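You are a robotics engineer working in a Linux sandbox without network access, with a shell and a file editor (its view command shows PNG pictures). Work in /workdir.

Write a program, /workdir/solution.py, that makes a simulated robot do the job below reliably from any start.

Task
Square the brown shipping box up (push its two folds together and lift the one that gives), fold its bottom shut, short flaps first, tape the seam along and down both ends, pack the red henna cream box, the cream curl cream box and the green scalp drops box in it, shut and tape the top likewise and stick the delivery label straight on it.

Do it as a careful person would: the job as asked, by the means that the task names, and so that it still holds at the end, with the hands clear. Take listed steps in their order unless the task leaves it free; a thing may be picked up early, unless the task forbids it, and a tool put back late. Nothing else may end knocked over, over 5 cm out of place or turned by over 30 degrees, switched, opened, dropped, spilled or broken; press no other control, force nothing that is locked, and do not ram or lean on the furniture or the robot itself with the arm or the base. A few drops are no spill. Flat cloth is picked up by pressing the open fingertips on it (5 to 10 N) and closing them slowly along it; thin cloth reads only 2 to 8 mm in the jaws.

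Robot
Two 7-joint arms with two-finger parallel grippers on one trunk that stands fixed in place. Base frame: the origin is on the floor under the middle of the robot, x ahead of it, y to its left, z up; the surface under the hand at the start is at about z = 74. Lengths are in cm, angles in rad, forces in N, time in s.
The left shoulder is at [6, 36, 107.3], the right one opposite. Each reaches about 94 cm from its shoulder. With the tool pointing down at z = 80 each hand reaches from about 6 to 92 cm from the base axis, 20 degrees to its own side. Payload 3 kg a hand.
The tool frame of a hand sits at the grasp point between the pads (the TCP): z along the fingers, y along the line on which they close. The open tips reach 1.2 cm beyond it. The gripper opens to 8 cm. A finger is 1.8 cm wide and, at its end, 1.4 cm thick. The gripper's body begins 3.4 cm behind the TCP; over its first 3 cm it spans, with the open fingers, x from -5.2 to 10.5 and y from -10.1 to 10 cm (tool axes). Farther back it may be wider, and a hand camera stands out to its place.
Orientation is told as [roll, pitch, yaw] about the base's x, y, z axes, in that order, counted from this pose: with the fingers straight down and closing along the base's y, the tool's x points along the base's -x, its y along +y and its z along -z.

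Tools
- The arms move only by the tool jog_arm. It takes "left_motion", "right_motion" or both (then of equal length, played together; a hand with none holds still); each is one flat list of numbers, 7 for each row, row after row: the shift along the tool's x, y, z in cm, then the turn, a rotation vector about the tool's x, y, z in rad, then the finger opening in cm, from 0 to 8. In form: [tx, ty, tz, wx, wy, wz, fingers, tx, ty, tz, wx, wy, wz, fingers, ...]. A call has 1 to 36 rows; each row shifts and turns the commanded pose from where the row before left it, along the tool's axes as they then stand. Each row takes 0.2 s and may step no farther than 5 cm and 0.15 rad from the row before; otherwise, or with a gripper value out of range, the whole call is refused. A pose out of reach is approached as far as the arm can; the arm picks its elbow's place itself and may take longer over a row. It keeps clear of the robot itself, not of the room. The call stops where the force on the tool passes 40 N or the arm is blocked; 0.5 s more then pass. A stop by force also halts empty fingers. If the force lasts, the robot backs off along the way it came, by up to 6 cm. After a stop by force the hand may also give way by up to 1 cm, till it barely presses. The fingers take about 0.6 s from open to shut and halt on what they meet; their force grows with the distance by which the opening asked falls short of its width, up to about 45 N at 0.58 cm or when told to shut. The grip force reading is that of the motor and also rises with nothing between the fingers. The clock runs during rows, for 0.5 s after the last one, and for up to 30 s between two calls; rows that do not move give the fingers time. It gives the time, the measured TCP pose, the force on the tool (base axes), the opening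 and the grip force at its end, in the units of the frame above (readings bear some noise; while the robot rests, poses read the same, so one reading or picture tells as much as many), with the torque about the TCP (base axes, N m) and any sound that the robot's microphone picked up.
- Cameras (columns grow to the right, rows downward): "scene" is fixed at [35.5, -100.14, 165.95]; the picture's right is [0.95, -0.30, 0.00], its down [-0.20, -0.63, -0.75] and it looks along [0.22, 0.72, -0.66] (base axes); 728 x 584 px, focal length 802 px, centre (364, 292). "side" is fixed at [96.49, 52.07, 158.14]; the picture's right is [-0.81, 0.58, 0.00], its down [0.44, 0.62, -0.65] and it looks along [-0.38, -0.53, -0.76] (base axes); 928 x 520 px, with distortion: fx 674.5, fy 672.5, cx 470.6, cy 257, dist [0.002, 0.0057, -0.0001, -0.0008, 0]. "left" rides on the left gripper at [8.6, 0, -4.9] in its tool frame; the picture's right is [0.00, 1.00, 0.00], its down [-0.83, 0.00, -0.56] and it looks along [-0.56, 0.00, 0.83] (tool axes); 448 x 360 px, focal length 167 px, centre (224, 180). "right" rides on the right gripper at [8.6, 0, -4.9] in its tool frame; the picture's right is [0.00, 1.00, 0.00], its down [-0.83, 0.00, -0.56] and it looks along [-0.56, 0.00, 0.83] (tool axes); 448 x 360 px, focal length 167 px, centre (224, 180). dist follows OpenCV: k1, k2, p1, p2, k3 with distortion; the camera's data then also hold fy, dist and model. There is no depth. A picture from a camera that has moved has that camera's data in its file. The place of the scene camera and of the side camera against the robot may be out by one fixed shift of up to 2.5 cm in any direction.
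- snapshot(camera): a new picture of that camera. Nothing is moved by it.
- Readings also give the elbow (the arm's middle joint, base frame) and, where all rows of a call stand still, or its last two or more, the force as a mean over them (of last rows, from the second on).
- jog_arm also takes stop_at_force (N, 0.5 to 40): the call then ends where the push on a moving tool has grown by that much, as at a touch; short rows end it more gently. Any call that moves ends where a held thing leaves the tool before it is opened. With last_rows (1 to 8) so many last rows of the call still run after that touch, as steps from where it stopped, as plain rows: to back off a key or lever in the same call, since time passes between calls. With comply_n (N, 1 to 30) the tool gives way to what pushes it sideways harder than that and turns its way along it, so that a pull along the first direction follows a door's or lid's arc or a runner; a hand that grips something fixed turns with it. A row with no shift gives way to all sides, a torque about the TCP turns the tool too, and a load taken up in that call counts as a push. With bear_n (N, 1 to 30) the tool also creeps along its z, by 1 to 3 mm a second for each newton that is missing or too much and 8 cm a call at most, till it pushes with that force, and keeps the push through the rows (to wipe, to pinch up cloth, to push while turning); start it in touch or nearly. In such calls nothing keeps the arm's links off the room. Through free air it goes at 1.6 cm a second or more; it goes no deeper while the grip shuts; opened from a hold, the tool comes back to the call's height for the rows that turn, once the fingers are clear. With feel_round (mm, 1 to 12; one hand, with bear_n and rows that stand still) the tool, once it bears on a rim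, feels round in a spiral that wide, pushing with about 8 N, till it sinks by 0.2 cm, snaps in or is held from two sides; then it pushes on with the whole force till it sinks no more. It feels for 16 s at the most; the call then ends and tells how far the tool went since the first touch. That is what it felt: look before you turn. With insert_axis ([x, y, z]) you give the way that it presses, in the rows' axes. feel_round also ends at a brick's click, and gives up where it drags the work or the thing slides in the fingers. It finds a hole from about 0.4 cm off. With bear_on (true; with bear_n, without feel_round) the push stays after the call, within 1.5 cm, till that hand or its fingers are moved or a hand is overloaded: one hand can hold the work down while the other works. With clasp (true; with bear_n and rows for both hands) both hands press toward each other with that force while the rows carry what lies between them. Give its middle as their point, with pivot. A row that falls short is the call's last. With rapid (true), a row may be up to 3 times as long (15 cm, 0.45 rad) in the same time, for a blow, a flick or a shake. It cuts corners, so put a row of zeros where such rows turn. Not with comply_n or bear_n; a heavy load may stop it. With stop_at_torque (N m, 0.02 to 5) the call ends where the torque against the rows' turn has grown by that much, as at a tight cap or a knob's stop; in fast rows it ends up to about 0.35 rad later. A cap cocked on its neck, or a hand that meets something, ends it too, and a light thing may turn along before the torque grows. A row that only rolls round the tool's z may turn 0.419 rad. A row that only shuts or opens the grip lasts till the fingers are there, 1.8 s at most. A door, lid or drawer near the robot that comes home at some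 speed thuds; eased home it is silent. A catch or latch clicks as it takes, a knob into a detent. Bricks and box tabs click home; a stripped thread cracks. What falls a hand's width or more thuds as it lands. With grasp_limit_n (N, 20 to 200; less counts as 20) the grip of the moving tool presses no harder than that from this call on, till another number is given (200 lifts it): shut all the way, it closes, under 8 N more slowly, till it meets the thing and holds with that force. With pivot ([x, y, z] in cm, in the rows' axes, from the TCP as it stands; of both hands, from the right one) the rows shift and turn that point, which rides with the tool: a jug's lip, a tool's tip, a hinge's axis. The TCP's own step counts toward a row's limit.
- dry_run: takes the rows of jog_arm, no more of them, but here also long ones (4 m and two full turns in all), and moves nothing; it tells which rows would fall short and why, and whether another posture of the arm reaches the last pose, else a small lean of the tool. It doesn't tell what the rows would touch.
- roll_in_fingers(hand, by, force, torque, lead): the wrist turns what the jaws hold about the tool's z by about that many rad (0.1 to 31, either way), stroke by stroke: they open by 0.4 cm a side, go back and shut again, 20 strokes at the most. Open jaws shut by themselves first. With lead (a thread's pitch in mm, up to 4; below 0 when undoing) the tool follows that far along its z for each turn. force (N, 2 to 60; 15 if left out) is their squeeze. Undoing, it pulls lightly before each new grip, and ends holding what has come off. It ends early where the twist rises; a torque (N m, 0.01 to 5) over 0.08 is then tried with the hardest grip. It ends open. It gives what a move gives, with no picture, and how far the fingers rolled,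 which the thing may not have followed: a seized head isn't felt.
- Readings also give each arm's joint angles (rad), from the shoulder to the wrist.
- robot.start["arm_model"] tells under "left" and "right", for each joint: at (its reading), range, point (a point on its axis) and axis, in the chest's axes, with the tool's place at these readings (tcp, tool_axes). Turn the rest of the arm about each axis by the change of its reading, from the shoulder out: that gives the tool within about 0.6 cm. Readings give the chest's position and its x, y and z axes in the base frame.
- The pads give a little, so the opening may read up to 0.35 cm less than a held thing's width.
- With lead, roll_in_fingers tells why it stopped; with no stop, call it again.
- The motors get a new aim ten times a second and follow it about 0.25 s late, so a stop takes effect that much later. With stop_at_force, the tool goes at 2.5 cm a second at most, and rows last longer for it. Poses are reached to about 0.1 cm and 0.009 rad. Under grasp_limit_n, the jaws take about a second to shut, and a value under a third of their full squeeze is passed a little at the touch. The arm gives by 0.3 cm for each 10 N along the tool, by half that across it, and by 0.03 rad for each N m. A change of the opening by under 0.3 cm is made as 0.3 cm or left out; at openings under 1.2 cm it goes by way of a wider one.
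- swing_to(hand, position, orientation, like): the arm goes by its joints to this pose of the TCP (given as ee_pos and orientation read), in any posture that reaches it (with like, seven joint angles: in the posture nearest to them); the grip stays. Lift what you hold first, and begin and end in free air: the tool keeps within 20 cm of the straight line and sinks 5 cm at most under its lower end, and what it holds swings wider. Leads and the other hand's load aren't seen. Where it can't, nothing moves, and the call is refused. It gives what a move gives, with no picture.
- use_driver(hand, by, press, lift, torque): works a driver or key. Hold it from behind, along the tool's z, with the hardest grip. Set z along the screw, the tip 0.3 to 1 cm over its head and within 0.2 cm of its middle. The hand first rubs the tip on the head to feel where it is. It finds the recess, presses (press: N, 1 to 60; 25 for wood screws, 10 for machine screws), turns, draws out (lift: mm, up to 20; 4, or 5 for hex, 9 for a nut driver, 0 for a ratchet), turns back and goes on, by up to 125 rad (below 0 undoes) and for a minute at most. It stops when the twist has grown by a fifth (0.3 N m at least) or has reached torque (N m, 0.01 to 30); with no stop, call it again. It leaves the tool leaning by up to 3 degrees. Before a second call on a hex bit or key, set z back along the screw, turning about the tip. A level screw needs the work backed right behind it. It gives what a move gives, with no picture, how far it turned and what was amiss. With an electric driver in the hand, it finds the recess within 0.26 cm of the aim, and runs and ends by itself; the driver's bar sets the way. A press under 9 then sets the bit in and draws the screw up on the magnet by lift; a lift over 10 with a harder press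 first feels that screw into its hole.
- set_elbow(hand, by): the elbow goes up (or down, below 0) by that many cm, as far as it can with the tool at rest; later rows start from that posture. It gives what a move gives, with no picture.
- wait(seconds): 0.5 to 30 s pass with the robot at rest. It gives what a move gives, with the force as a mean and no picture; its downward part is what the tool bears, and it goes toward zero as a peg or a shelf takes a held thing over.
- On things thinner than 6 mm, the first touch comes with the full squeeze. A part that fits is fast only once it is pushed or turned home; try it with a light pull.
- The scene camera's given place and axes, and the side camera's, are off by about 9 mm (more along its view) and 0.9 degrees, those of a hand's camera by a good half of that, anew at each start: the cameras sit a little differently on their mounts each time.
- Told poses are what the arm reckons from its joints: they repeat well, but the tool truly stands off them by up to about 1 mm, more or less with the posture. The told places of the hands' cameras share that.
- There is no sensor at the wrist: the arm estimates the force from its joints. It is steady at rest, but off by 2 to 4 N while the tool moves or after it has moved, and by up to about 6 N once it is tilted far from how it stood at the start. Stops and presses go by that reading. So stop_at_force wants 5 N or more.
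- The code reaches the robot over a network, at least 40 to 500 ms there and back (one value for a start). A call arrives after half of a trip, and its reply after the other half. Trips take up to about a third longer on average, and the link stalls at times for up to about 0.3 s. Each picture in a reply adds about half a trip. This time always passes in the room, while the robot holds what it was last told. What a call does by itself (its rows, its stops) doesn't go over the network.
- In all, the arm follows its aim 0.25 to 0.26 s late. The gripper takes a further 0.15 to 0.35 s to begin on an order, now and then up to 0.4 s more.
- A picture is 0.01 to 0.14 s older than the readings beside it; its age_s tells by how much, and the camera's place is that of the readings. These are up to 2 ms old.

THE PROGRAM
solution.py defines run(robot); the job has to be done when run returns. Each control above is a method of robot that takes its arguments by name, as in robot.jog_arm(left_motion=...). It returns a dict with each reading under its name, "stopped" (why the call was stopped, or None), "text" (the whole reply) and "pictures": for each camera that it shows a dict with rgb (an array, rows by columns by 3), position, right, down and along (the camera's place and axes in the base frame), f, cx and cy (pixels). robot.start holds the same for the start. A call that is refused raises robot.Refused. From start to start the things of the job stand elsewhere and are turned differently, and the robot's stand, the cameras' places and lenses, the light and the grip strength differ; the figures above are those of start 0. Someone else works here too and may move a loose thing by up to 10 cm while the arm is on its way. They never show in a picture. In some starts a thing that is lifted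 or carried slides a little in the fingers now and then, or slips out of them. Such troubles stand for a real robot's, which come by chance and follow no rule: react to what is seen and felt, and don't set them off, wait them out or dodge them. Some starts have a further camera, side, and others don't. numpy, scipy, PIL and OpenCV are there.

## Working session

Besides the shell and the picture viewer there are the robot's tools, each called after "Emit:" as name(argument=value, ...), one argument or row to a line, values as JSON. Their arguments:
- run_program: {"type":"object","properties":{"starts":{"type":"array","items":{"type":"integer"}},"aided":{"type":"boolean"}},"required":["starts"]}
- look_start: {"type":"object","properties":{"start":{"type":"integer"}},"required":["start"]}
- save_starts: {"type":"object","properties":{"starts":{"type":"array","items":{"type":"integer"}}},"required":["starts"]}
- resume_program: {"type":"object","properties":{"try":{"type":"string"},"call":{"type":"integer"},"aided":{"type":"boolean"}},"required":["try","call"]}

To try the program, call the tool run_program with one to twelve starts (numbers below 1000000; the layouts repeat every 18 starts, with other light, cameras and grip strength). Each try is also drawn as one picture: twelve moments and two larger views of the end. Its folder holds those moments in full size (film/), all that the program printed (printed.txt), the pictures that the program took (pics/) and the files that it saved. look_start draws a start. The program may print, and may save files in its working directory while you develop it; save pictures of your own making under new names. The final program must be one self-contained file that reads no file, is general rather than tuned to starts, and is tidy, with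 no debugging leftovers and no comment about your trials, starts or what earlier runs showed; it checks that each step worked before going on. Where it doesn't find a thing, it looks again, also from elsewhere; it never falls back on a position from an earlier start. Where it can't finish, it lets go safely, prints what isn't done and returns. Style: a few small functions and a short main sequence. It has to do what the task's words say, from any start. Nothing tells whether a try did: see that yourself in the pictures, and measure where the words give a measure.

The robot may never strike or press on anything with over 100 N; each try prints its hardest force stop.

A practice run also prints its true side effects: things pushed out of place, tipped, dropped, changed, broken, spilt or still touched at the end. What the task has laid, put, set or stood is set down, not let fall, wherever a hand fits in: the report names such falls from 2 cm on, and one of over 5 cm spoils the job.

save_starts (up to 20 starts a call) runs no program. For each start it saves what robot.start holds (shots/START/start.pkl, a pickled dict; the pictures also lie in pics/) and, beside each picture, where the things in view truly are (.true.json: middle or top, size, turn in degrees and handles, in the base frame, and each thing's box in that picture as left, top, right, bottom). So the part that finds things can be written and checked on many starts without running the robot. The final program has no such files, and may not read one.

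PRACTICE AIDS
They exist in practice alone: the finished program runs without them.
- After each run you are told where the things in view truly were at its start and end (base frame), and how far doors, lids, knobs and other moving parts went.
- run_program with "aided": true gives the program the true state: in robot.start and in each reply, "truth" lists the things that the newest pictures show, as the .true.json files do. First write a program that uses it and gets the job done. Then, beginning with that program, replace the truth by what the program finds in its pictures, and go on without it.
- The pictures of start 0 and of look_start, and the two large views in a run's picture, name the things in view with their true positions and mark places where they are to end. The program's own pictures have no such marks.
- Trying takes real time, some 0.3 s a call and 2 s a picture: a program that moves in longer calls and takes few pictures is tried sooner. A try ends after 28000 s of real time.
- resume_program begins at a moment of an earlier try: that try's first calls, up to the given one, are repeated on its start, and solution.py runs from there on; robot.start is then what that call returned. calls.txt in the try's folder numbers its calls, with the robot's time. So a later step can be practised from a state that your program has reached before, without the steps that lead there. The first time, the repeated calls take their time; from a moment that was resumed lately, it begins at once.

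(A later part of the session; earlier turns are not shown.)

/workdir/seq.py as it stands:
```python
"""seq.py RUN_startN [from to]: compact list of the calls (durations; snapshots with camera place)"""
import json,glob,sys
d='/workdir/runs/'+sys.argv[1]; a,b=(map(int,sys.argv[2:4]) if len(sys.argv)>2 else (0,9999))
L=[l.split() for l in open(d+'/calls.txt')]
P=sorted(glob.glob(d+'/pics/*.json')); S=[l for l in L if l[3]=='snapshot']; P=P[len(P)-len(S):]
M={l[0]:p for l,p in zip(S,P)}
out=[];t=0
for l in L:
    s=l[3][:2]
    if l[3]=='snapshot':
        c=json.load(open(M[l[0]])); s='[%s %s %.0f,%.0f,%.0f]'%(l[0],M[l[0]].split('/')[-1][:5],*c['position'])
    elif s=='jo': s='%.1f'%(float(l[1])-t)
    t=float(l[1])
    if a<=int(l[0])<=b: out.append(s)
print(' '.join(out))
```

```bash
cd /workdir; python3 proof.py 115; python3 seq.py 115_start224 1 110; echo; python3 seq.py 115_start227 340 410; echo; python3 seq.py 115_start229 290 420
```

```text
1.8 [2 002_l 39,25,113] [3 003_r 39,-48,113] 2.6 [5 005_l 52,3,106] [6 006_r 59,-22,106] 2.6 [8 009_l 53,3,111] [9 010_r 53,-40,111] 3.0 [11 012_l 60,20,105] [12 013_r 60,-51,105] 2.6 [14 016_l 64,9,103] [15 017_r 67,-34,103] 10.3 0.8 3.4 [19 022_l 56,17,98] 1.4 [21 025_l 56,17,89] 1.1 4.5 2.0 [25 030_l 56,17,82] 1.6 0.8 2.0 2.1 1.6 1.4 [32 039_l 49,24,97] 1.1 0.8 1.7 [36 043_l 58,1,98] 1.5 [38 046_l 57,1,89] 1.3 2.6 1.6 1.4 2.9 sw sw 0.9 [47 057_l 39,25,119] [48 058_r 39,-48,119] 2.7 [50 061_l 53,3,112] [51 062_r 59,-22,112] 2.6 [53 064_l 53,3,117] [54 065_r 53,-40,117] 3.0 [56 068_l 60,21,111] [57 069_r 60,-51,111] 2.8 [59 071_l 64,9,109] [60 072_r 67,-35,109] 9.2 0.7 4.7 [64 078_l 66,4,98] 1.4 [66 080_l 66,3,89] 1.0 4.6 1.9 [70 085_l 66,3,82] 1.8 0.8 2.7 2.2 1.6 1.3 [77 093_l 56,27,97] 2.5 1.2 2.1 [81 098_r 49,-26,106] 1.4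 [83 100_r 49,-25,96] 2.1 3.3 1.8 3.6 1.8 [89 108_r 49,-25,105] 1.4 3.0 [92 111_l 62,7,104] [93 112_r 55,-54,105] 1.0 [95 115_l 62,7,96] [96 116_r 54,-54,97] 2.4 4.1 1.8 7.8 0.7 3.6 1.6 2.5 4.2 3.6 1.7 0.8 6.4 2.9

1.4 7.7 2.7 1.8 6.5 3.3 4.0 2.7 1.5 2.5 1.5 [351 398_r 59,-56,98] 0.8 3.1 [354 401_l 51,16,104] [355 402_r 51,-47,104] 4.8 [357 404_l 26,-25,103] 4.9 [359 406_r 82,-14,103] 2.3 1.0 2.9 [363 410_l 51,16,104] [364 411_r 51,-46,104] sw sw 3.6 1.3 [369 417_l 70,28,95] 2.8 2.3 1.4 3.6 [374 422_l 69,29,100] 5.4 3.0 1.5 4.0 1.6 1.4 1.7 sw sw sw sw 2.6 [387 437_r 50,-23,98] 1.0 1.4 0.8 0.7 1.4 0.8 0.7 1.5 0.8 1.0 1.3 0.8 0.7 1.4 0.8 1.9 [404 454_r 50,-23,98] 1.6 1.3 2.0 sw sw

[290 332_l 77,22,82] 1.8 1.6 1.5 1.0 1.0 sw sw 1.2 2.7 [300 343_l 43,12,104] [301 344_r 43,-50,104] 1.7 2.2 [304 347_l 49,-14,102] 3.5 [306 349_l 39,25,119] [307 350_r 39,-48,119] 2.8 [309 352_l 53,4,112] [310 353_r 59,-21,112] 2.6 [312 355_l 54,3,117] [313 356_r 53,-40,117] 3.1 [315 358_l 60,21,111] [316 359_r 60,-50,111] 2.6 [318 361_l 64,10,109] [319 362_r 67,-34,109] 4.9 0.8 3.7 [323 367_l 76,22,98] 1.6 [325 369_l 77,22,90] 1.3 4.1 2.5 [329 373_l 77,22,82] 1.6 1.2 1.4 4.5 2.2 1.4 1.3 [337 381_l 53,24,97] 1.6 1.3 1.8 sw sw 0.7 2.8 [345 390_l 43,12,104] [346 391_r 43,-50,104] 1.8 2.1 [349 394_l 49,-14,102] 4.2 [351 396_l 39,25,119] [352 397_r 39,-48,119] 3.4 [354 399_l 53,3,112] [355 400_r 58,-22,112] 2.8 [357 402_l 53,3,117] [358 403_r 53,-40,117] 3.0 [360 405_l 60,20,111] [361 406_r 60,-51,111] 2.6 [363 408_l 64,9,109] [364 409_r 66,-34,109] 6.8 0.7 1.8 [368 414_l 54,24,98] 1.4 [370 416_l 53,24,90] 1.3 4.0 2.1 [374 420_l 53,24,82] 1.6 1.1 2.6 0.9 2.5 2.0 1.6 1.9 1.1 1.0 [385 431_l 49,-14,102] 0.8 2.7 [388 434_l 43,12,104] [389 435_r 43,-50,104] 3.8 0.8 1.9 [393 440_l 64,24,98] 1.5 [395 442_l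 64,24,90] 1.9 4.0 2.1 [399 446_l 64,24,82] 1.6 1.2 2.9 1.1 2.0 2.4 1.6 1.7 1.3 1.0 [410 457_l 49,-13,102] 0.9 2.7 [413 460_l 42,12,104] [414 461_r 43,-50,104] 3.6 5.2 3.9 wa 2.6 0.7
```

View /workdir/proof.png

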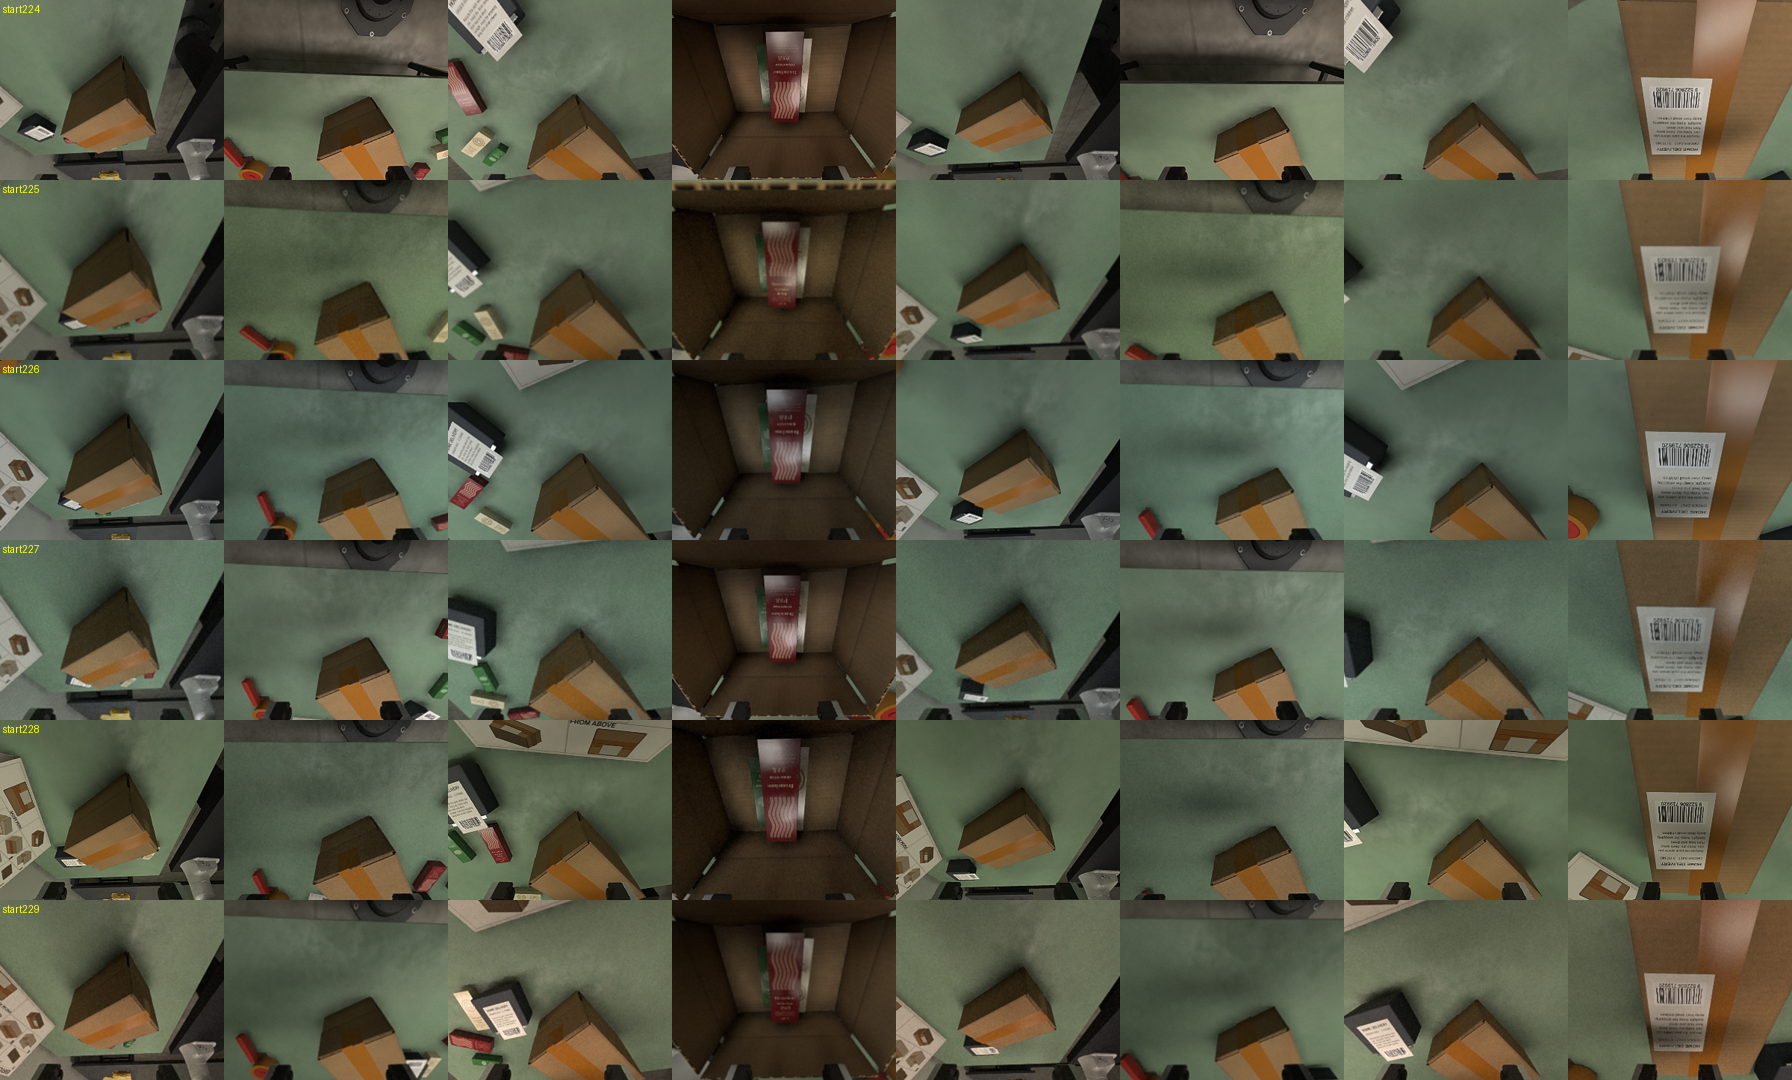

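Emit:
run_program(
  starts=[230,231,232,233,234,235],
)

```text
start 230: the program ran to its end; ended at 2452 s after 1161 calls; force stops 0; side effects: none; picture: runs/116_start230/film.png
truly, at the start (base frame, cm): brown shipping box middle [61.5, -28.6, 74.2], turned -104.0 degrees; red henna cream box middle [65.0, -9.7, 75.8], turned 92.0 degrees; brown shipping box inside top [57.2, -27.5, 82.8], turned -104.0 degrees; cream curl cream box middle [46.5, -3.3, 75.9], turned 152.0 degrees; green scalp drops box middle [47.0, 15.0, 75.8], turned 117.0 degrees; delivery label middle [68.4, 7.3, 81.5], turned -80.0 degrees; label feeder middle [70.9, 7.7, 77.7], turned -80.0 degrees; brown shipping box back bottom flap middle [48.2, -42.7, 75.2], turned to 0.0 degrees (shut 90.0, open 0.0); brown shipping box right bottom flap middle [47.7, -46.2, 74.5], turned to -0.0 degrees (shut 90.0, open 0.0); brown shipping box front bottom flap middle [52.4, -26.2, 74.2], turned to 0.0 degrees (shut 90.0, open 0.0); brown shipping box back wall middle [57.3, -45.0, 75.2], turned to 178.0 degrees (shut 90.0, open 0.0); brown shipping box left bottom flap middle [53.7, -22.9, 74.9], turned to 0.0 degrees (shut 90.0, open 0.0); brown shipping box right wall middle [56.5, -48.4, 74.5], turned to 2.0 degrees (shut 90.0, open 0.0); brown shipping box left wall middle [62.4, -25.2, 74.9], turned to 2.0 degrees (shut 90.0, open 0.0); brown shipping box back top flap middle [66.4, -47.3, 75.2], turned to 0.0 degrees (shut 90.0, open 0.0); brown shipping box right top flap middle [65.2, -50.6, 74.5], turned to -0.0 degrees (shut 90.0, open 0.0)
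truly, at the end (base frame, cm): brown shipping box middle [55.6, -26.0, 79.2], turned -176.0 degrees; red henna cream box middle [54.8, -18.0, 80.1], turned 5.0 degrees; brown shipping box inside top [55.0, -17.3, 74.8], turned -176.0 degrees; cream curl cream box middle [57.0, -17.4, 76.5], turned -175.0 degrees; green scalp drops box middle [51.9, -18.1, 76.4], turned -176.0 degrees; delivery label middle [55.2, -21.5, 84.5], turned -86.0 degrees; brown shipping box front top flap middle [55.3, -21.7, 84.3], turned to 90.2 degrees (shut 90.0, open 0.0); brown shipping box right top flap middle [46.9, -17.8, 83.9], turned to 89.9 degrees (shut 90.0, open 0.0); red tape gun middle [54.7, -71.6, 76.9], turned 18.0 degrees; brown shipping box right wall middle [42.6, -18.2, 79.2], turned to 88.8 degrees (shut 90.0, open 0.0); label feeder middle [71.0, 7.7, 77.7], turned -80.0 degrees; brown shipping box left top flap middle [62.6, -16.8, 83.9], turned to 89.9 degrees (shut 90.0, open 0.0); brown shipping box back top flap middle [54.3, -13.0, 84.3], turned to 90.2 degrees (shut 90.0, open 0.0); brown shipping box front bottom flap middle [55.3, -21.7, 74.2], turned to 90.0 degrees (shut 90.0, open 0.0); brown shipping box back wall middle [54.0, -8.7, 79.2], turned to 91.2 degrees (shut 90.0, open 0.0)
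truly, parts that move: brown shipping box back bottom flap turns from 90 (shut) to 0 (open) degrees: 0 at the start, -7.6 to 90.4 on the way, 90 at the end; brown shipping box right bottom flap turns from 90 (shut) to 0 (open) degrees: -0 at the start, -0 to 145.3 on the way, 89.7 at the end; brown shipping box front bottom flap turns from 90 (shut) to 0 (open) degrees: 0 at the start, -4 to 90.3 on the way, 90 at the end; brown shipping box back wall turns from 90 (shut) to 0 (open) degrees: 178 at the start, 80.6 to 178 on the way, 91.2 at the end; brown shipping box left bottom flap turns from 90 (shut) to 0 (open) degrees: 0 at the start, 0 to 153.8 on the way, 89.7 at the end; brown shipping box right wall turns from 90 (shut) to 0 (open) degrees: 2 at the start, 2 to 99.4 on the way, 88.8 at the end; brown shipping box left wall turns from 90 (shut) to 0 (open) degrees: 2 at the start, 2 to 99.4 on the way, 88.8 at the end; brown shipping box back top flap turns from 90 (shut) to 0 (open) degrees: 0 at the start, -1 to 90.3 on the way, 90.2 at the end
Trouble with making room: the fingers did not pass the cream carton
Trouble with taping the bottom: the gun slipped out of the hand
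Trouble with turning the box over: the gun upside down slipped out of the hand
Trouble with turning the box over: the gun pitched by 21 slipped out of the hand
Trouble with packing the red carton: the red does not stay in its place
Trouble with taping the top: the gun slipped out of the hand
Trouble with taping the top: the gun pitched by 21 slipped out of the hand
Trouble with taping the top: the gun pitched by 21 slipped out of the hand
Trouble with taping the top: the gun pitched by -7 does not stay in its place
Trouble with taping the top: the fallen gun slipped out of the hand
Trouble with taping the top: the fallen gun slipped out of the hand

start 231: the program ran to its end; ended at 846 s after 443 calls; force stops 1, the hardest at 40 N; side effects: none; picture: runs/116_start231/film.png
truly, at the start (base frame, cm): brown shipping box middle [63.2, -19.5, 74.2], turned -98.0 degrees; red henna cream box middle [52.0, -0.8, 75.8], turned -88.0 degrees; brown shipping box inside top [58.8, -18.9, 82.8], turned -98.0 degrees; cream curl cream box middle [67.0, 8.4, 75.9], turned 34.0 degrees; green scalp drops box middle [47.3, 20.4, 75.8], turned 57.0 degrees; delivery label middle [79.7, -2.0, 81.5], turned -87.0 degrees; brown shipping box back bottom flap middle [51.5, -35.0, 75.2], turned to 0.0 degrees (shut 90.0, open 0.0); brown shipping box right bottom flap middle [51.4, -38.5, 74.5], turned to -0.0 degrees (shut 90.0, open 0.0); brown shipping box back wall middle [60.8, -36.3, 75.2], turned to 178.0 degrees (shut 90.0, open 0.0); brown shipping box front bottom flap middle [53.9, -18.2, 74.2], turned to 0.0 degrees (shut 90.0, open 0.0); brown shipping box right wall middle [60.3, -39.8, 74.5], turned to 2.0 degrees (shut 90.0, open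 0.0); brown shipping box left bottom flap middle [54.8, -14.8, 74.9], turned to 0.0 degrees (shut 90.0, open 0.0); brown shipping box left wall middle [63.7, -16.0, 74.9], turned to 2.0 degrees (shut 90.0, open 0.0); brown shipping box back top flap middle [70.0, -37.7, 75.2], turned to 0.0 degrees (shut 90.0, open 0.0); brown shipping box right top flap middle [69.2, -41.1, 74.5], turned to -0.0 degrees (shut 90.0, open 0.0); brown shipping box front top flap middle [72.5, -20.8, 74.2], turned to 0.0 degrees (shut 90.0, open 0.0)
truly, at the end (base frame, cm): brown shipping box middle [52.9, -27.7, 79.2], turned 179.0 degrees; red henna cream box middle [52.9, -19.0, 80.1], turned -179.0 degrees; brown shipping box inside top [53.0, -19.0, 74.8], turned 179.0 degrees; green scalp drops box middle [49.7, -18.9, 76.4], turned -2.0 degrees; delivery label middle [52.5, -23.0, 84.5], turned -91.0 degrees; brown shipping box front top flap middle [53.0, -23.4, 84.3], turned to 90.2 degrees (shut 90.0, open 0.0); brown shipping box right top flap middle [44.9, -18.8, 83.9], turned to 89.9 degrees (shut 90.0, open 0.0); brown shipping box left top flap middle [60.7, -19.2, 83.9], turned to 89.9 degrees (shut 90.0, open 0.0); brown shipping box back top flap middle [52.6, -14.6, 84.3], turned to 90.2 degrees (shut 90.0, open 0.0); brown shipping box right wall middle [40.6, -18.8, 79.2], turned to 88.4 degrees (shut 90.0, open 0.0); brown shipping box front bottom flap middle [53.0, -23.4, 74.2], turned to 90.0 degrees (shut 90.0, open 0.0); brown shipping box left wall middle [65.0, -19.1, 79.2], turned to 88.4 degrees (shut 90.0, open 0.0); brown shipping box right bottom flap middle [44.9, -18.8, 74.5], turned to 89.7 degrees (shut 90.0, open 0.0); red tape gun middle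 [71.2, -67.5, 76.9], turned 1.0 degrees
truly, parts that move: brown shipping box back bottom flap turns from 90 (shut) to 0 (open) degrees: 0 at the start, -7.7 to 90.5 on the way, 90 at the end; brown shipping box right bottom flap turns from 90 (shut) to 0 (open) degrees: -0 at the start, -0 to 146.4 on the way, 89.7 at the end; brown shipping box back wall turns from 90 (shut) to 0 (open) degrees: 178 at the start, 80.5 to 178 on the way, 91.6 at the end; brown shipping box front bottom flap turns from 90 (shut) to 0 (open) degrees: 0 at the start, -4.4 to 90.4 on the way, 90 at the end; brown shipping box right wall turns from 90 (shut) to 0 (open) degrees: 2 at the start, 2 to 99.5 on the way, 88.4 at the end; brown shipping box left bottom flap turns from 90 (shut) to 0 (open) degrees: 0 at the start, 0 to 148.4 on the way, 89.7 at the end; brown shipping box left wall turns from 90 (shut) to 0 (open) degrees: 2 at the start, 2 to 99.5 on the way, 88.4 at the end; brown shipping box back top flap turns from 90 (shut) to 0 (open) degrees: 0 at the start, -1.5 to 90.3 on the way, 90.2 at the end
Trouble with the label: stopped in row 5 (right hand): the force on the tool passed its limit at 40 N (the readings are from after the stop); the commanded pose is now the measured one

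start 232: the program ran to its end; ended at 911 s after 422 calls; force stops 0; side effects: none; picture: runs/116_start232/film.png
truly, at the start (base frame, cm): brown shipping box middle [67.2, -32.0, 74.2], turned -72.0 degrees; red henna cream box middle [61.1, -10.6, 75.8], turned -95.0 degrees; brown shipping box inside top [63.0, -33.4, 82.8], turned -72.0 degrees; cream curl cream box middle [57.1, 3.3, 75.9], turned -81.0 degrees; green scalp drops box middle [77.8, 7.4, 75.8], turned -11.0 degrees; delivery label middle [86.2, -8.2, 81.5], turned -78.0 degrees; brown shipping box left bottom flap middle [57.6, -31.5, 74.9], turned to 0.0 degrees (shut 90.0, open 0.0); brown shipping box front bottom flap middle [58.3, -34.9, 74.2], turned to 0.0 degrees (shut 90.0, open 0.0); brown shipping box left wall middle [66.1, -28.6, 74.9], turned to 2.0 degrees (shut 90.0, open 0.0); label feeder middle [88.7, -7.7, 77.7], turned -78.0 degrees; brown shipping box left top flap middle [74.6, -25.8, 74.9], turned to 0.0 degrees (shut 90.0, open 0.0); brown shipping box back bottom flap middle [63.6, -51.1, 75.2], turned to 0.0 degrees (shut 90.0, open 0.0); brown shipping box front top flap middle [76.1, -29.0, 74.2], turned to 0.0 degrees (shut 90.0, open 0.0); brown shipping box back wall middle [72.5, -48.1, 75.2], turned to 178.0 degrees (shut 90.0, open 0.0)
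truly, at the end (base frame, cm): brown shipping box middle [52.5, -24.4, 79.2], turned -171.0 degrees; red henna cream box middle [51.0, -15.6, 80.1], turned -169.0 degrees; brown shipping box inside top [51.2, -15.9, 74.8], turned -171.0 degrees; cream curl cream box middle [53.2, -15.2, 76.5], turned -172.0 degrees; delivery label middle [51.5, -20.0, 84.5], turned -81.0 degrees; brown shipping box front top flap middle [51.9, -20.2, 84.3], turned to 90.2 degrees (shut 90.0, open 0.0); brown shipping box right top flap middle [43.1, -17.0, 83.9], turned to 89.9 degrees (shut 90.0, open 0.0); brown shipping box left top flap middle [58.7, -14.8, 83.9], turned to 89.9 degrees (shut 90.0, open 0.0); brown shipping box right wall middle [38.9, -17.8, 79.2], turned to 88.2 degrees (shut 90.0, open 0.0); brown shipping box back wall middle [49.3, -7.4, 79.2], turned to 91.8 degrees (shut 90.0, open 0.0); brown shipping box back top flap middle [50.0, -11.6, 84.3], turned to 90.2 degrees (shut 90.0, open 0.0); red tape gun middle [67.3, -69.4, 76.9], turned -7.0 degrees; brown shipping box front bottom flap middle [51.9, -20.2, 74.2], turned to 90.0 degrees (shut 90.0, open 0.0)
truly, parts that move: brown shipping box left bottom flap turns from 90 (shut) to 0 (open) degrees: 0 at the start, 0 to 147.8 on the way, 89.7 at the end; brown shipping box front bottom flap turns from 90 (shut) to 0 (open) degrees: 0 at the start, -4.4 to 90.4 on the way, 90 at the end; brown shipping box left wall turns from 90 (shut) to 0 (open) degrees: 2 at the start, 2 to 99.4 on the way, 88.2 at the end; brown shipping box left top flap turns from 90 (shut) to 0 (open) degrees: 0 at the start, -1.2 to 147.8 on the way, 89.9 at the end; brown shipping box back bottom flap turns from 90 (shut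) to 0 (open) degrees: 0 at the start, -6.7 to 90.4 on the way, 90 at the end; brown shipping box front top flap turns from 90 (shut) to 0 (open) degrees: 0 at the start, -0.2 to 90.3 on the way, 90.2 at the end; brown shipping box back wall turns from 90 (shut) to 0 (open) degrees: 178 at the start, 80.6 to 178 on the way, 91.8 at the end; brown shipping box right bottom flap turns from 90 (shut) to 0 (open) degrees: -0 at the start, -0 to 145 on the way, 89.7 at the end

start 233: the program ran to its end; ended at 848 s after 403 calls; force stops 0; side effects: none; picture: runs/116_start233/film.png
truly, at the start (base frame, cm): brown shipping box middle [51.9, -19.2, 74.2], turned -79.0 degrees; red henna cream box middle [60.0, 1.6, 75.8], turned -78.0 degrees; brown shipping box inside top [47.5, -20.0, 82.8], turned -79.0 degrees; cream curl cream box middle [61.8, 16.0, 75.9], turned -104.0 degrees; green scalp drops box middle [55.6, 29.2, 75.8], turned -158.0 degrees; delivery label middle [79.0, 4.9, 81.5], turned -64.0 degrees; brown shipping box back top flap middle [64.4, -34.0, 75.2], turned to 0.0 degrees (shut 90.0, open 0.0); brown shipping box back wall middle [55.2, -35.8, 75.2], turned to 178.0 degrees (shut 90.0, open 0.0); brown shipping box right wall middle [55.9, -39.3, 74.5], turned to 2.0 degrees (shut 90.0, open 0.0); brown shipping box back bottom flap middle [46.0, -37.6, 75.2], turned to 0.0 degrees (shut 90.0, open 0.0); brown shipping box right bottom flap middle [47.0, -41.0, 74.5], turned to -0.0 degrees (shut 90.0, open 0.0); brown shipping box front top flap middle [61.1, -17.4, 74.2], turned to 0.0 degrees (shut 90.0, open 0.0); red tape gun middle [56.2, -58.2, 76.9], turned 18.0 degrees; brown shipping box left top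 flap middle [60.1, -14.0, 74.9], turned to 0.0 degrees (shut 90.0, open 0.0); brown shipping box left wall middle [51.3, -15.7, 74.9], turned to 2.0 degrees (shut 90.0, open 0.0); brown shipping box front bottom flap middle [42.7, -21.0, 74.2], turned to 0.0 degrees (shut 90.0, open 0.0)
truly, at the end (base frame, cm): brown shipping box middle [54.2, -25.7, 79.2], turned -151.0 degrees; red henna cream box middle [49.8, -18.0, 80.1], turned -149.0 degrees; brown shipping box inside top [50.0, -18.1, 74.8], turned -151.0 degrees; cream curl cream box middle [51.7, -16.7, 76.5], turned -152.0 degrees; green scalp drops box middle [47.2, -19.5, 76.4], turned -150.0 degrees; delivery label middle [51.9, -21.8, 84.5], turned -61.0 degrees; red tape gun middle [56.3, -58.5, 76.9], turned 19.0 degrees; brown shipping box front top flap middle [52.1, -21.9, 84.3], turned to 90.2 degrees (shut 90.0, open 0.0); brown shipping box right top flap middle [42.9, -21.9, 83.9], turned to 89.9 degrees (shut 90.0, open 0.0); brown shipping box right wall middle [39.1, -24.1, 79.2], turned to 88.3 degrees (shut 90.0, open 0.0); brown shipping box back top flap middle [47.5, -14.5, 84.3], turned to 90.2 degrees (shut 90.0, open 0.0); brown shipping box left top flap middle [56.8, -14.5, 83.9], turned to 89.9 degrees (shut 90.0, open 0.0); brown shipping box right bottom flap middle [42.9, -21.9, 74.5], turned to 89.7 degrees (shut 90.0, open 0.0); brown shipping box front bottom flap middle [52.1, -21.9, 74.2], turned to 90.0 degrees (shut 90.0, open 0.0)
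truly, parts that move: brown shipping box back top flap turns from 90 (shut) to 0 (open) degrees: 0 at the start, -0.7 to 90.3 on the way, 90.2 at the end; brown shipping box back wall turns from 90 (shut) to 0 (open) degrees: 178 at the start, 80.4 to 178 on the way, 91.7 at the end; brown shipping box right wall turns from 90 (shut) to 0 (open) degrees: 2 at the start, 2 to 99.6 on the way, 88.3 at the end; brown shipping box back bottom flap turns from 90 (shut) to 0 (open) degrees: 0 at the start, -7.2 to 90.3 on the way, 90 at the end; brown shipping box right bottom flap turns from 90 (shut) to 0 (open) degrees: -0 at the start, -0 to 145.1 on the way, 89.7 at the end; brown shipping box front top flap turns from 90 (shut) to 0 (open) degrees: 0 at the start, 0 to 90.3 on the way, 90.2 at the end; brown shipping box left top flap turns from 90 (shut) to 0 (open) degrees: 0 at the start, -0.5 to 147.2 on the way, 89.9 at the end; brown shipping box left wall turns from 90 (shut) to 0 (open) degrees: 2 at the start, 2 to 99.6 on the way, 88.3 at the end

start 234: the program ran to its end; ended at 820 s after 402 calls; force stops 0; side effects: none; picture: runs/116_start234/film.png
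truly, at the start (base frame, cm): red henna cream box middle [56.9, 7.7, 75.8], turned -102.0 degrees; brown shipping box inside top [58.0, -8.7, 82.8], turned -175.0 degrees; cream curl cream box middle [54.7, 16.5, 75.9], turned -81.0 degrees; green scalp drops box middle [60.2, 32.4, 75.8], turned 177.0 degrees; delivery label middle [75.4, 3.5, 81.5], turned -58.0 degrees; brown shipping box left top flap middle [62.6, -21.8, 74.9], turned to 0.0 degrees (shut 90.0, open 0.0); brown shipping box front top flap middle [59.2, -22.5, 74.2], turned to 0.0 degrees (shut 90.0, open 0.0); brown shipping box left wall middle [61.9, -12.9, 74.9], turned to 2.0 degrees (shut 90.0, open 0.0); brown shipping box back top flap middle [42.2, -23.9, 75.2], turned to 0.0 degrees (shut 90.0, open 0.0); brown shipping box left bottom flap middle [61.2, -3.9, 74.9], turned to 0.0 degrees (shut 90.0, open 0.0); brown shipping box front bottom flap middle [57.6, -3.8, 74.2], turned to 0.0 degrees (shut 90.0, open 0.0); brown shipping box back wall middle [41.5, -14.5, 75.2], turned to 178.0 degrees (shut 90.0, open 0.0); brown shipping box right top flap middle [38.7, -23.7, 74.5], turned to -0.0 degrees (shut 90.0, open 0.0); label feeder middle [77.6, 4.8, 77.7], turned -58.0 degrees; shipping box leaflet middle [99.6, -22.2, 87.3], turned -87.0 degrees; red tape gun middle [67.0, -59.2, 76.9], turned 2.0 degrees
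truly, at the end (base frame, cm): brown shipping box middle [49.6, -28.8, 79.2], turned 160.0 degrees; red henna cream box middle [52.7, -20.3, 80.1], turned 160.0 degrees; brown shipping box inside top [52.6, -20.7, 74.8], turned 160.0 degrees; cream curl cream box middle [54.6, -21.2, 76.5], turned 159.0 degrees; green scalp drops box middle [49.8, -19.4, 76.4], turned 160.0 degrees; delivery label middle [51.4, -24.5, 84.5], turned -111.0 degrees; brown shipping box front top flap middle [51.1, -24.8, 84.3], turned to 90.2 degrees (shut 90.0, open 0.0); brown shipping box left top flap middle [59.8, -23.4, 83.9], turned to 89.9 degrees (shut 90.0, open 0.0); brown shipping box right top flap middle [45.1, -17.8, 83.9], turned to 89.9 degrees (shut 90.0, open 0.0); red tape gun middle [67.7, -59.3, 76.9], turned 2.0 degrees; brown shipping box back top flap middle [53.9, -16.5, 84.3], turned to 90.2 degrees (shut 90.0, open 0.0); brown shipping box left wall middle [63.9, -24.9, 79.2], turned to 89.2 degrees (shut 90.0, open 0.0); brown shipping box front bottom flap middle [51.1, -24.8, 74.2], turned to 90.0 degrees (shut 90.0, open 0.0); brown shipping box left bottom flap middle [59.8, -23.4, 74.5], turned to 89.7 degrees (shut 90.0, open 0.0); brown shipping box right wall middle [41.1, -16.4, 79.2], turned to 89.2 degrees (shut 90.0, open 0.0)
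truly, parts that move: brown shipping box left top flap turns from 90 (shut) to 0 (open) degrees: 0 at the start, 0 to 145.5 on the way, 89.9 at the end; brown shipping box front top flap turns from 90 (shut) to 0 (open) degrees: 0 at the start, -0.2 to 90.3 on the way, 90.2 at the end; brown shipping box left wall turns from 90 (shut) to 0 (open) degrees: 2 at the start, 2 to 99.7 on the way, 89.2 at the end; brown shipping box back top flap turns from 90 (shut) to 0 (open) degrees: 0 at the start, -0.8 to 90.3 on the way, 90.2 at the end; brown shipping box left bottom flap turns from 90 (shut) to 0 (open) degrees: 0 at the start, 0 to 145.2 on the way, 89.7 at the end; brown shipping box front bottom flap turns from 90 (shut) to 0 (open) degrees: 0 at the start, -4.1 to 90.3 on the way, 90 at the end; brown shipping box back wall turns from 90 (shut) to 0 (open) degrees: 178 at the start, 80.3 to 178 on the way, 90.8 at the end; brown shipping box right top flap turns from 90 (shut) to 0 (open) degrees: -0 at the start, -0 to 146.5 on the way, 89.9 at the end

start 235: the program ran to its end; ended at 831 s after 422 calls; force stops 0; side effects: none; picture: runs/116_start235/film.png
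truly, at the start (base frame, cm): brown shipping box middle [69.1, -17.9, 74.2], turned -93.0 degrees; red henna cream box middle [62.5, 2.3, 75.8], turned 81.0 degrees; brown shipping box inside top [64.6, -17.6, 82.8], turned -93.0 degrees; cream curl cream box middle [41.1, -1.2, 75.9], turned 84.0 degrees; green scalp drops box middle [51.5, 15.9, 75.8], turned -81.0 degrees; delivery label middle [81.5, 8.9, 81.5], turned -119.0 degrees; brown shipping box back bottom flap middle [58.7, -34.3, 75.2], turned to 0.0 degrees (shut 90.0, open 0.0); brown shipping box front bottom flap middle [59.7, -17.4, 74.2], turned to 0.0 degrees (shut 90.0, open 0.0); brown shipping box left bottom flap middle [60.3, -13.9, 74.9], turned to 0.0 degrees (shut 90.0, open 0.0); brown shipping box right bottom flap middle [58.9, -37.9, 74.5], turned to -0.0 degrees (shut 90.0, open 0.0); brown shipping box back wall middle [68.1, -34.9, 75.2], turned to 178.0 degrees (shut 90.0, open 0.0); brown shipping box left wall middle [69.3, -14.4, 74.9], turned to 2.0 degrees (shut 90.0, open 0.0); brown shipping box right wall middle [67.9, -38.4, 74.5], turned to 2.0 degrees (shut 90.0, open 0.0); brown shipping box back top flap middle [77.4, -35.4, 75.2], turned to 0.0 degrees (shut 90.0, open 0.0); label feeder middle [83.8, 7.6, 77.7], turned -119.0 degrees; brown shipping box front top flap middle [78.4, -18.4, 74.2], turned to 0.0 degrees (shut 90.0, open 0.0)
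truly, at the end (base frame, cm): brown shipping box middle [60.1, -22.8, 79.2], turned -149.0 degrees; red henna cream box middle [55.5, -15.3, 80.1], turned 31.0 degrees; brown shipping box inside top [55.6, -15.4, 74.8], turned -149.0 degrees; cream curl cream box middle [57.1, -13.6, 76.5], turned 31.0 degrees; green scalp drops box middle [52.8, -16.6, 76.4], turned -151.0 degrees; delivery label middle [57.9, -18.3, 84.5], turned -59.0 degrees; brown shipping box right top flap middle [48.8, -19.4, 83.9], turned to 90.0 degrees (shut 90.0, open 0.0); brown shipping box front top flap middle [57.9, -19.1, 84.3], turned to 90.2 degrees (shut 90.0, open 0.0); brown shipping box right wall middle [45.1, -21.6, 79.2], turned to 89.3 degrees (shut 90.0, open 0.0); brown shipping box back top flap middle [53.3, -11.7, 84.3], turned to 90.2 degrees (shut 90.0, open 0.0); brown shipping box back wall middle [51.0, -8.0, 79.2], turned to 90.7 degrees (shut 90.0, open 0.0); brown shipping box right bottom flap middle [48.8, -19.4, 74.5], turned to 89.7 degrees (shut 90.0, open 0.0)
truly, parts that move: brown shipping box back bottom flap turns from 90 (shut) to 0 (open) degrees: 0 at the start, -7.5 to 90.5 on the way, 90 at the end; brown shipping box front bottom flap turns from 90 (shut) to 0 (open) degrees: 0 at the start, -4.4 to 90.5 on the way, 90 at the end; brown shipping box left bottom flap turns from 90 (shut) to 0 (open) degrees: 0 at the start, 0 to 149.2 on the way, 89.7 at the end; brown shipping box right bottom flap turns from 90 (shut) to 0 (open) degrees: -0 at the start, -0 to 146.8 on the way, 89.7 at the end; brown shipping box back wall turns from 90 (shut) to 0 (open) degrees: 178 at the start, 79.6 to 178 on the way, 90.7 at the end; brown shipping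 box left wall turns from 90 (shut) to 0 (open) degrees: 2 at the start, 2 to 100.4 on the way, 89.3 at the end; brown shipping box right wall turns from 90 (shut) to 0 (open) degrees: 2 at the start, 2 to 100.4 on the way, 89.3 at the end; brown shipping box back top flap turns from 90 (shut) to 0 (open) degrees: 0 at the start, -0.1 to 90.3 on the way, 90.2 at the end
```

```bash
cd /workdir; python3 proof.py 116; python3 seq.py 116_start231 350 443; echo; python3 seq.py 116_start230 1 60
```

```text
2.6 1.8 6.7 3.6 5.1 2.8 1.6 2.1 1.6 [359 407_r 57,-69,98] 0.9 3.0 [362 410_l 50,16,104] [363 411_r 50,-47,104] 4.8 [365 414_l 26,-25,103] 4.7 [367 416_r 82,-14,103] 2.5 0.8 2.2 [371 420_l 50,16,104] [372 421_r 50,-47,104] 4.8 1.6 4.4 1.7 0.8 2.4 [379 428_l 49,12,104] [380 429_r 49,-50,104] sw sw 2.8 1.3 [385 435_l 68,6,95] 2.9 2.6 1.6 3.6 [390 440_l 67,6,100] 4.2 3.0 1.6 4.0 sw sw 2.4 [398 448_r 44,-23,98] 1.1 1.6 0.8 0.8 1.5 0.8 0.8 1.6 0.8 1.2 1.5 0.8 0.8 1.4 1.6 1.4 2.8 sw sw sw sw 2.4 [421 472_r 44,-23,98] 1.1 1.6 0.8 0.8 1.5 0.8 0.8 1.6 0.9 1.0 1.5 0.8 1.0 1.5 0.8 1.8 [438 489_r 45,-23,98] 1.6 1.4 2.2 sw sw

1.5 [2 002_l 39,25,113] [3 003_r 39,-48,113] 3.0 [5 006_l 53,3,106] [6 007_r 58,-22,106] 3.0 [8 009_l 53,3,111] [9 010_r 53,-40,111] 3.3 [11 013_l 60,21,105] [12 014_r 60,-51,105] 2.9 [14 016_l 65,9,103] [15 017_r 67,-35,103] 14.1 1.1 2.3 [19 022_l 49,2,98] 1.7 [21 025_l 49,2,89] 1.3 2.6 1.8 1.6 3.1 sw sw 1.2 [30 036_l 39,25,119] [31 037_r 39,-48,119] 3.1 [33 040_l 53,3,112] [34 041_r 59,-21,112] 3.0 [36 043_l 53,3,117] [37 044_r 53,-40,117] 3.5 [39 047_l 60,21,111] [40 048_r 60,-51,111] 2.9 [42 050_l 65,9,109] [43 051_r 66,-34,109] 11.7 1.1 2.3 [47 056_l 44,3,98] 1.7 [49 059_l 43,3,89] 1.4 4.8 1.8 [53 064_l 43,3,82] 1.8 1.1 3.9 2.7 1.6 1.6 [60 073_l 55,26,97]
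```

View /workdir/proof.png

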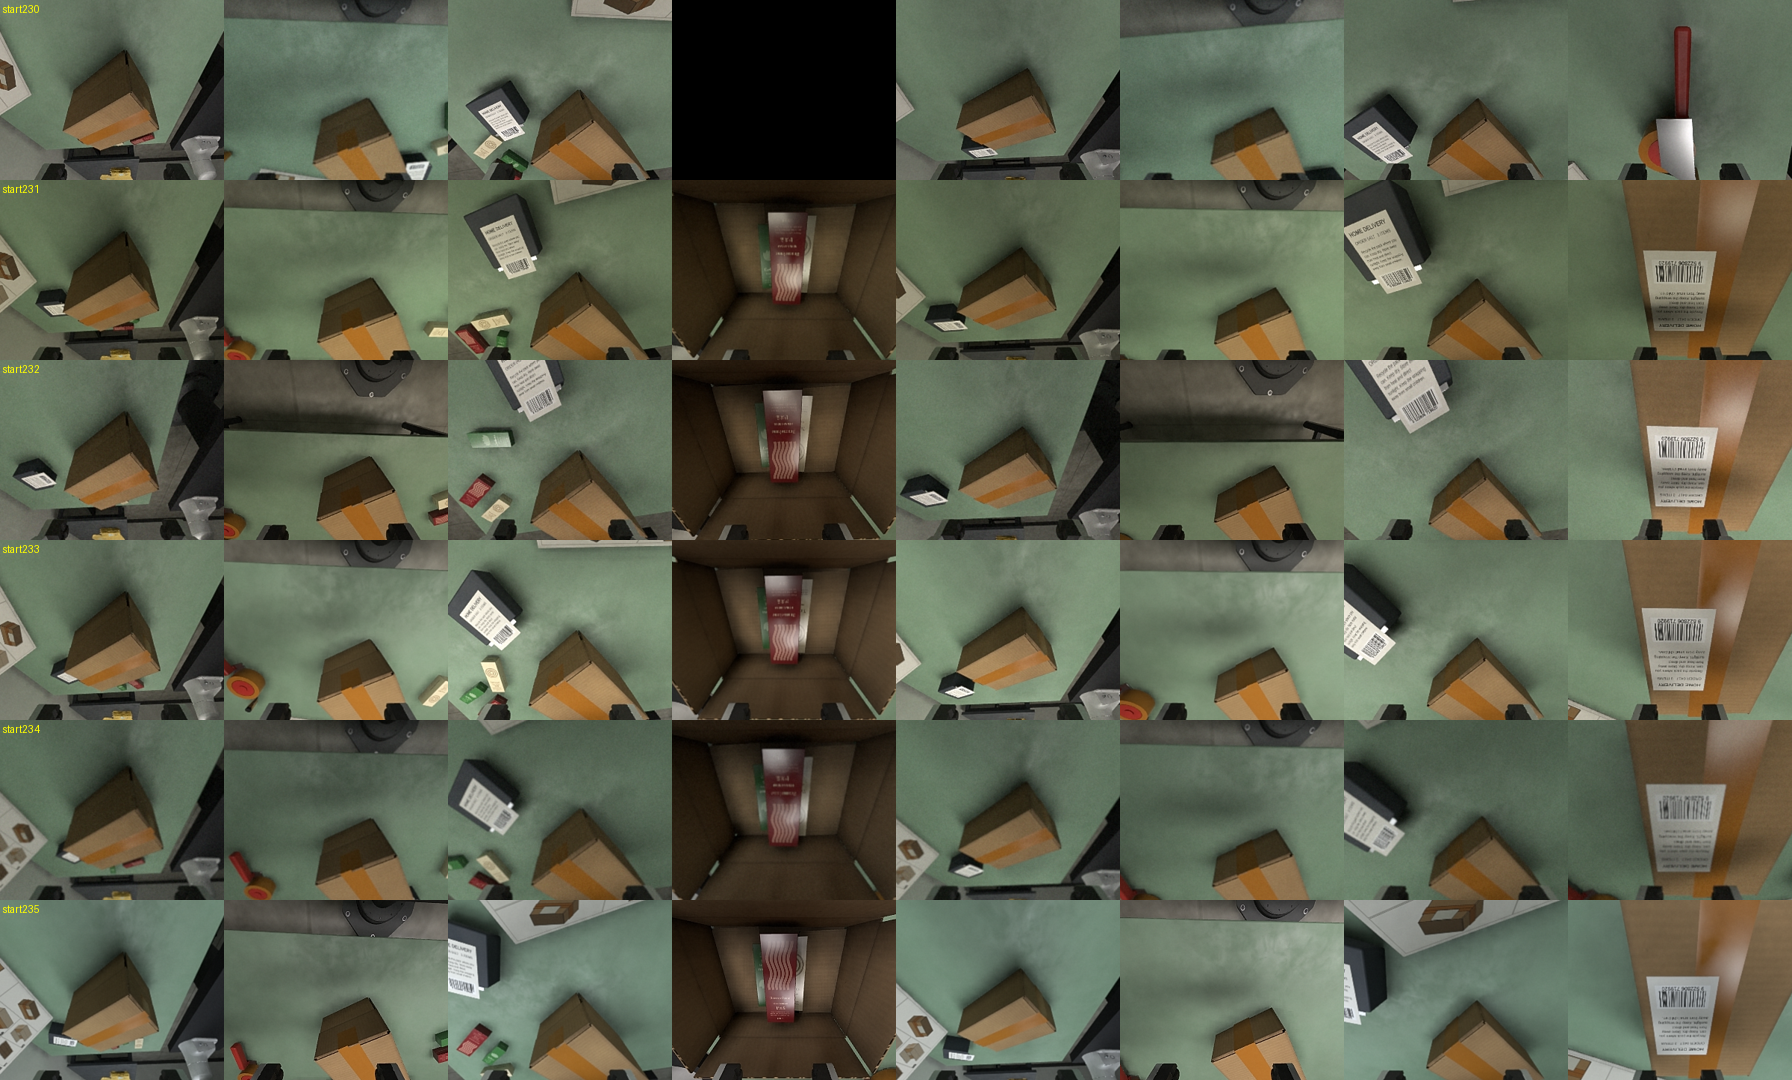

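```bash
cd /workdir && ls runs/116_start230/pics | wc -l; ls runs/116_start230/pics | tail -3; ls runs/116_start230/pics | head -3; grep -c snapshot runs/116_start230/calls.txt; ls runs/116_start230/film; python3 -c "
from PIL import Image; print(Image.open('runs/116_start230/film.png').size)"
```

```text
820
989_right.png
991_right.json
991_right.png
000_left.json
000_left.png
000_right.json
406
00_0s.png
01_64s.png
02_124s.png
03_233s.png
04_369s.png
05_584s.png
06_850s.png
07_1047s.png
08_1293s.png
09_1696s.png
10_2092s.png
11_2452s.png
(1280, 1000)
```

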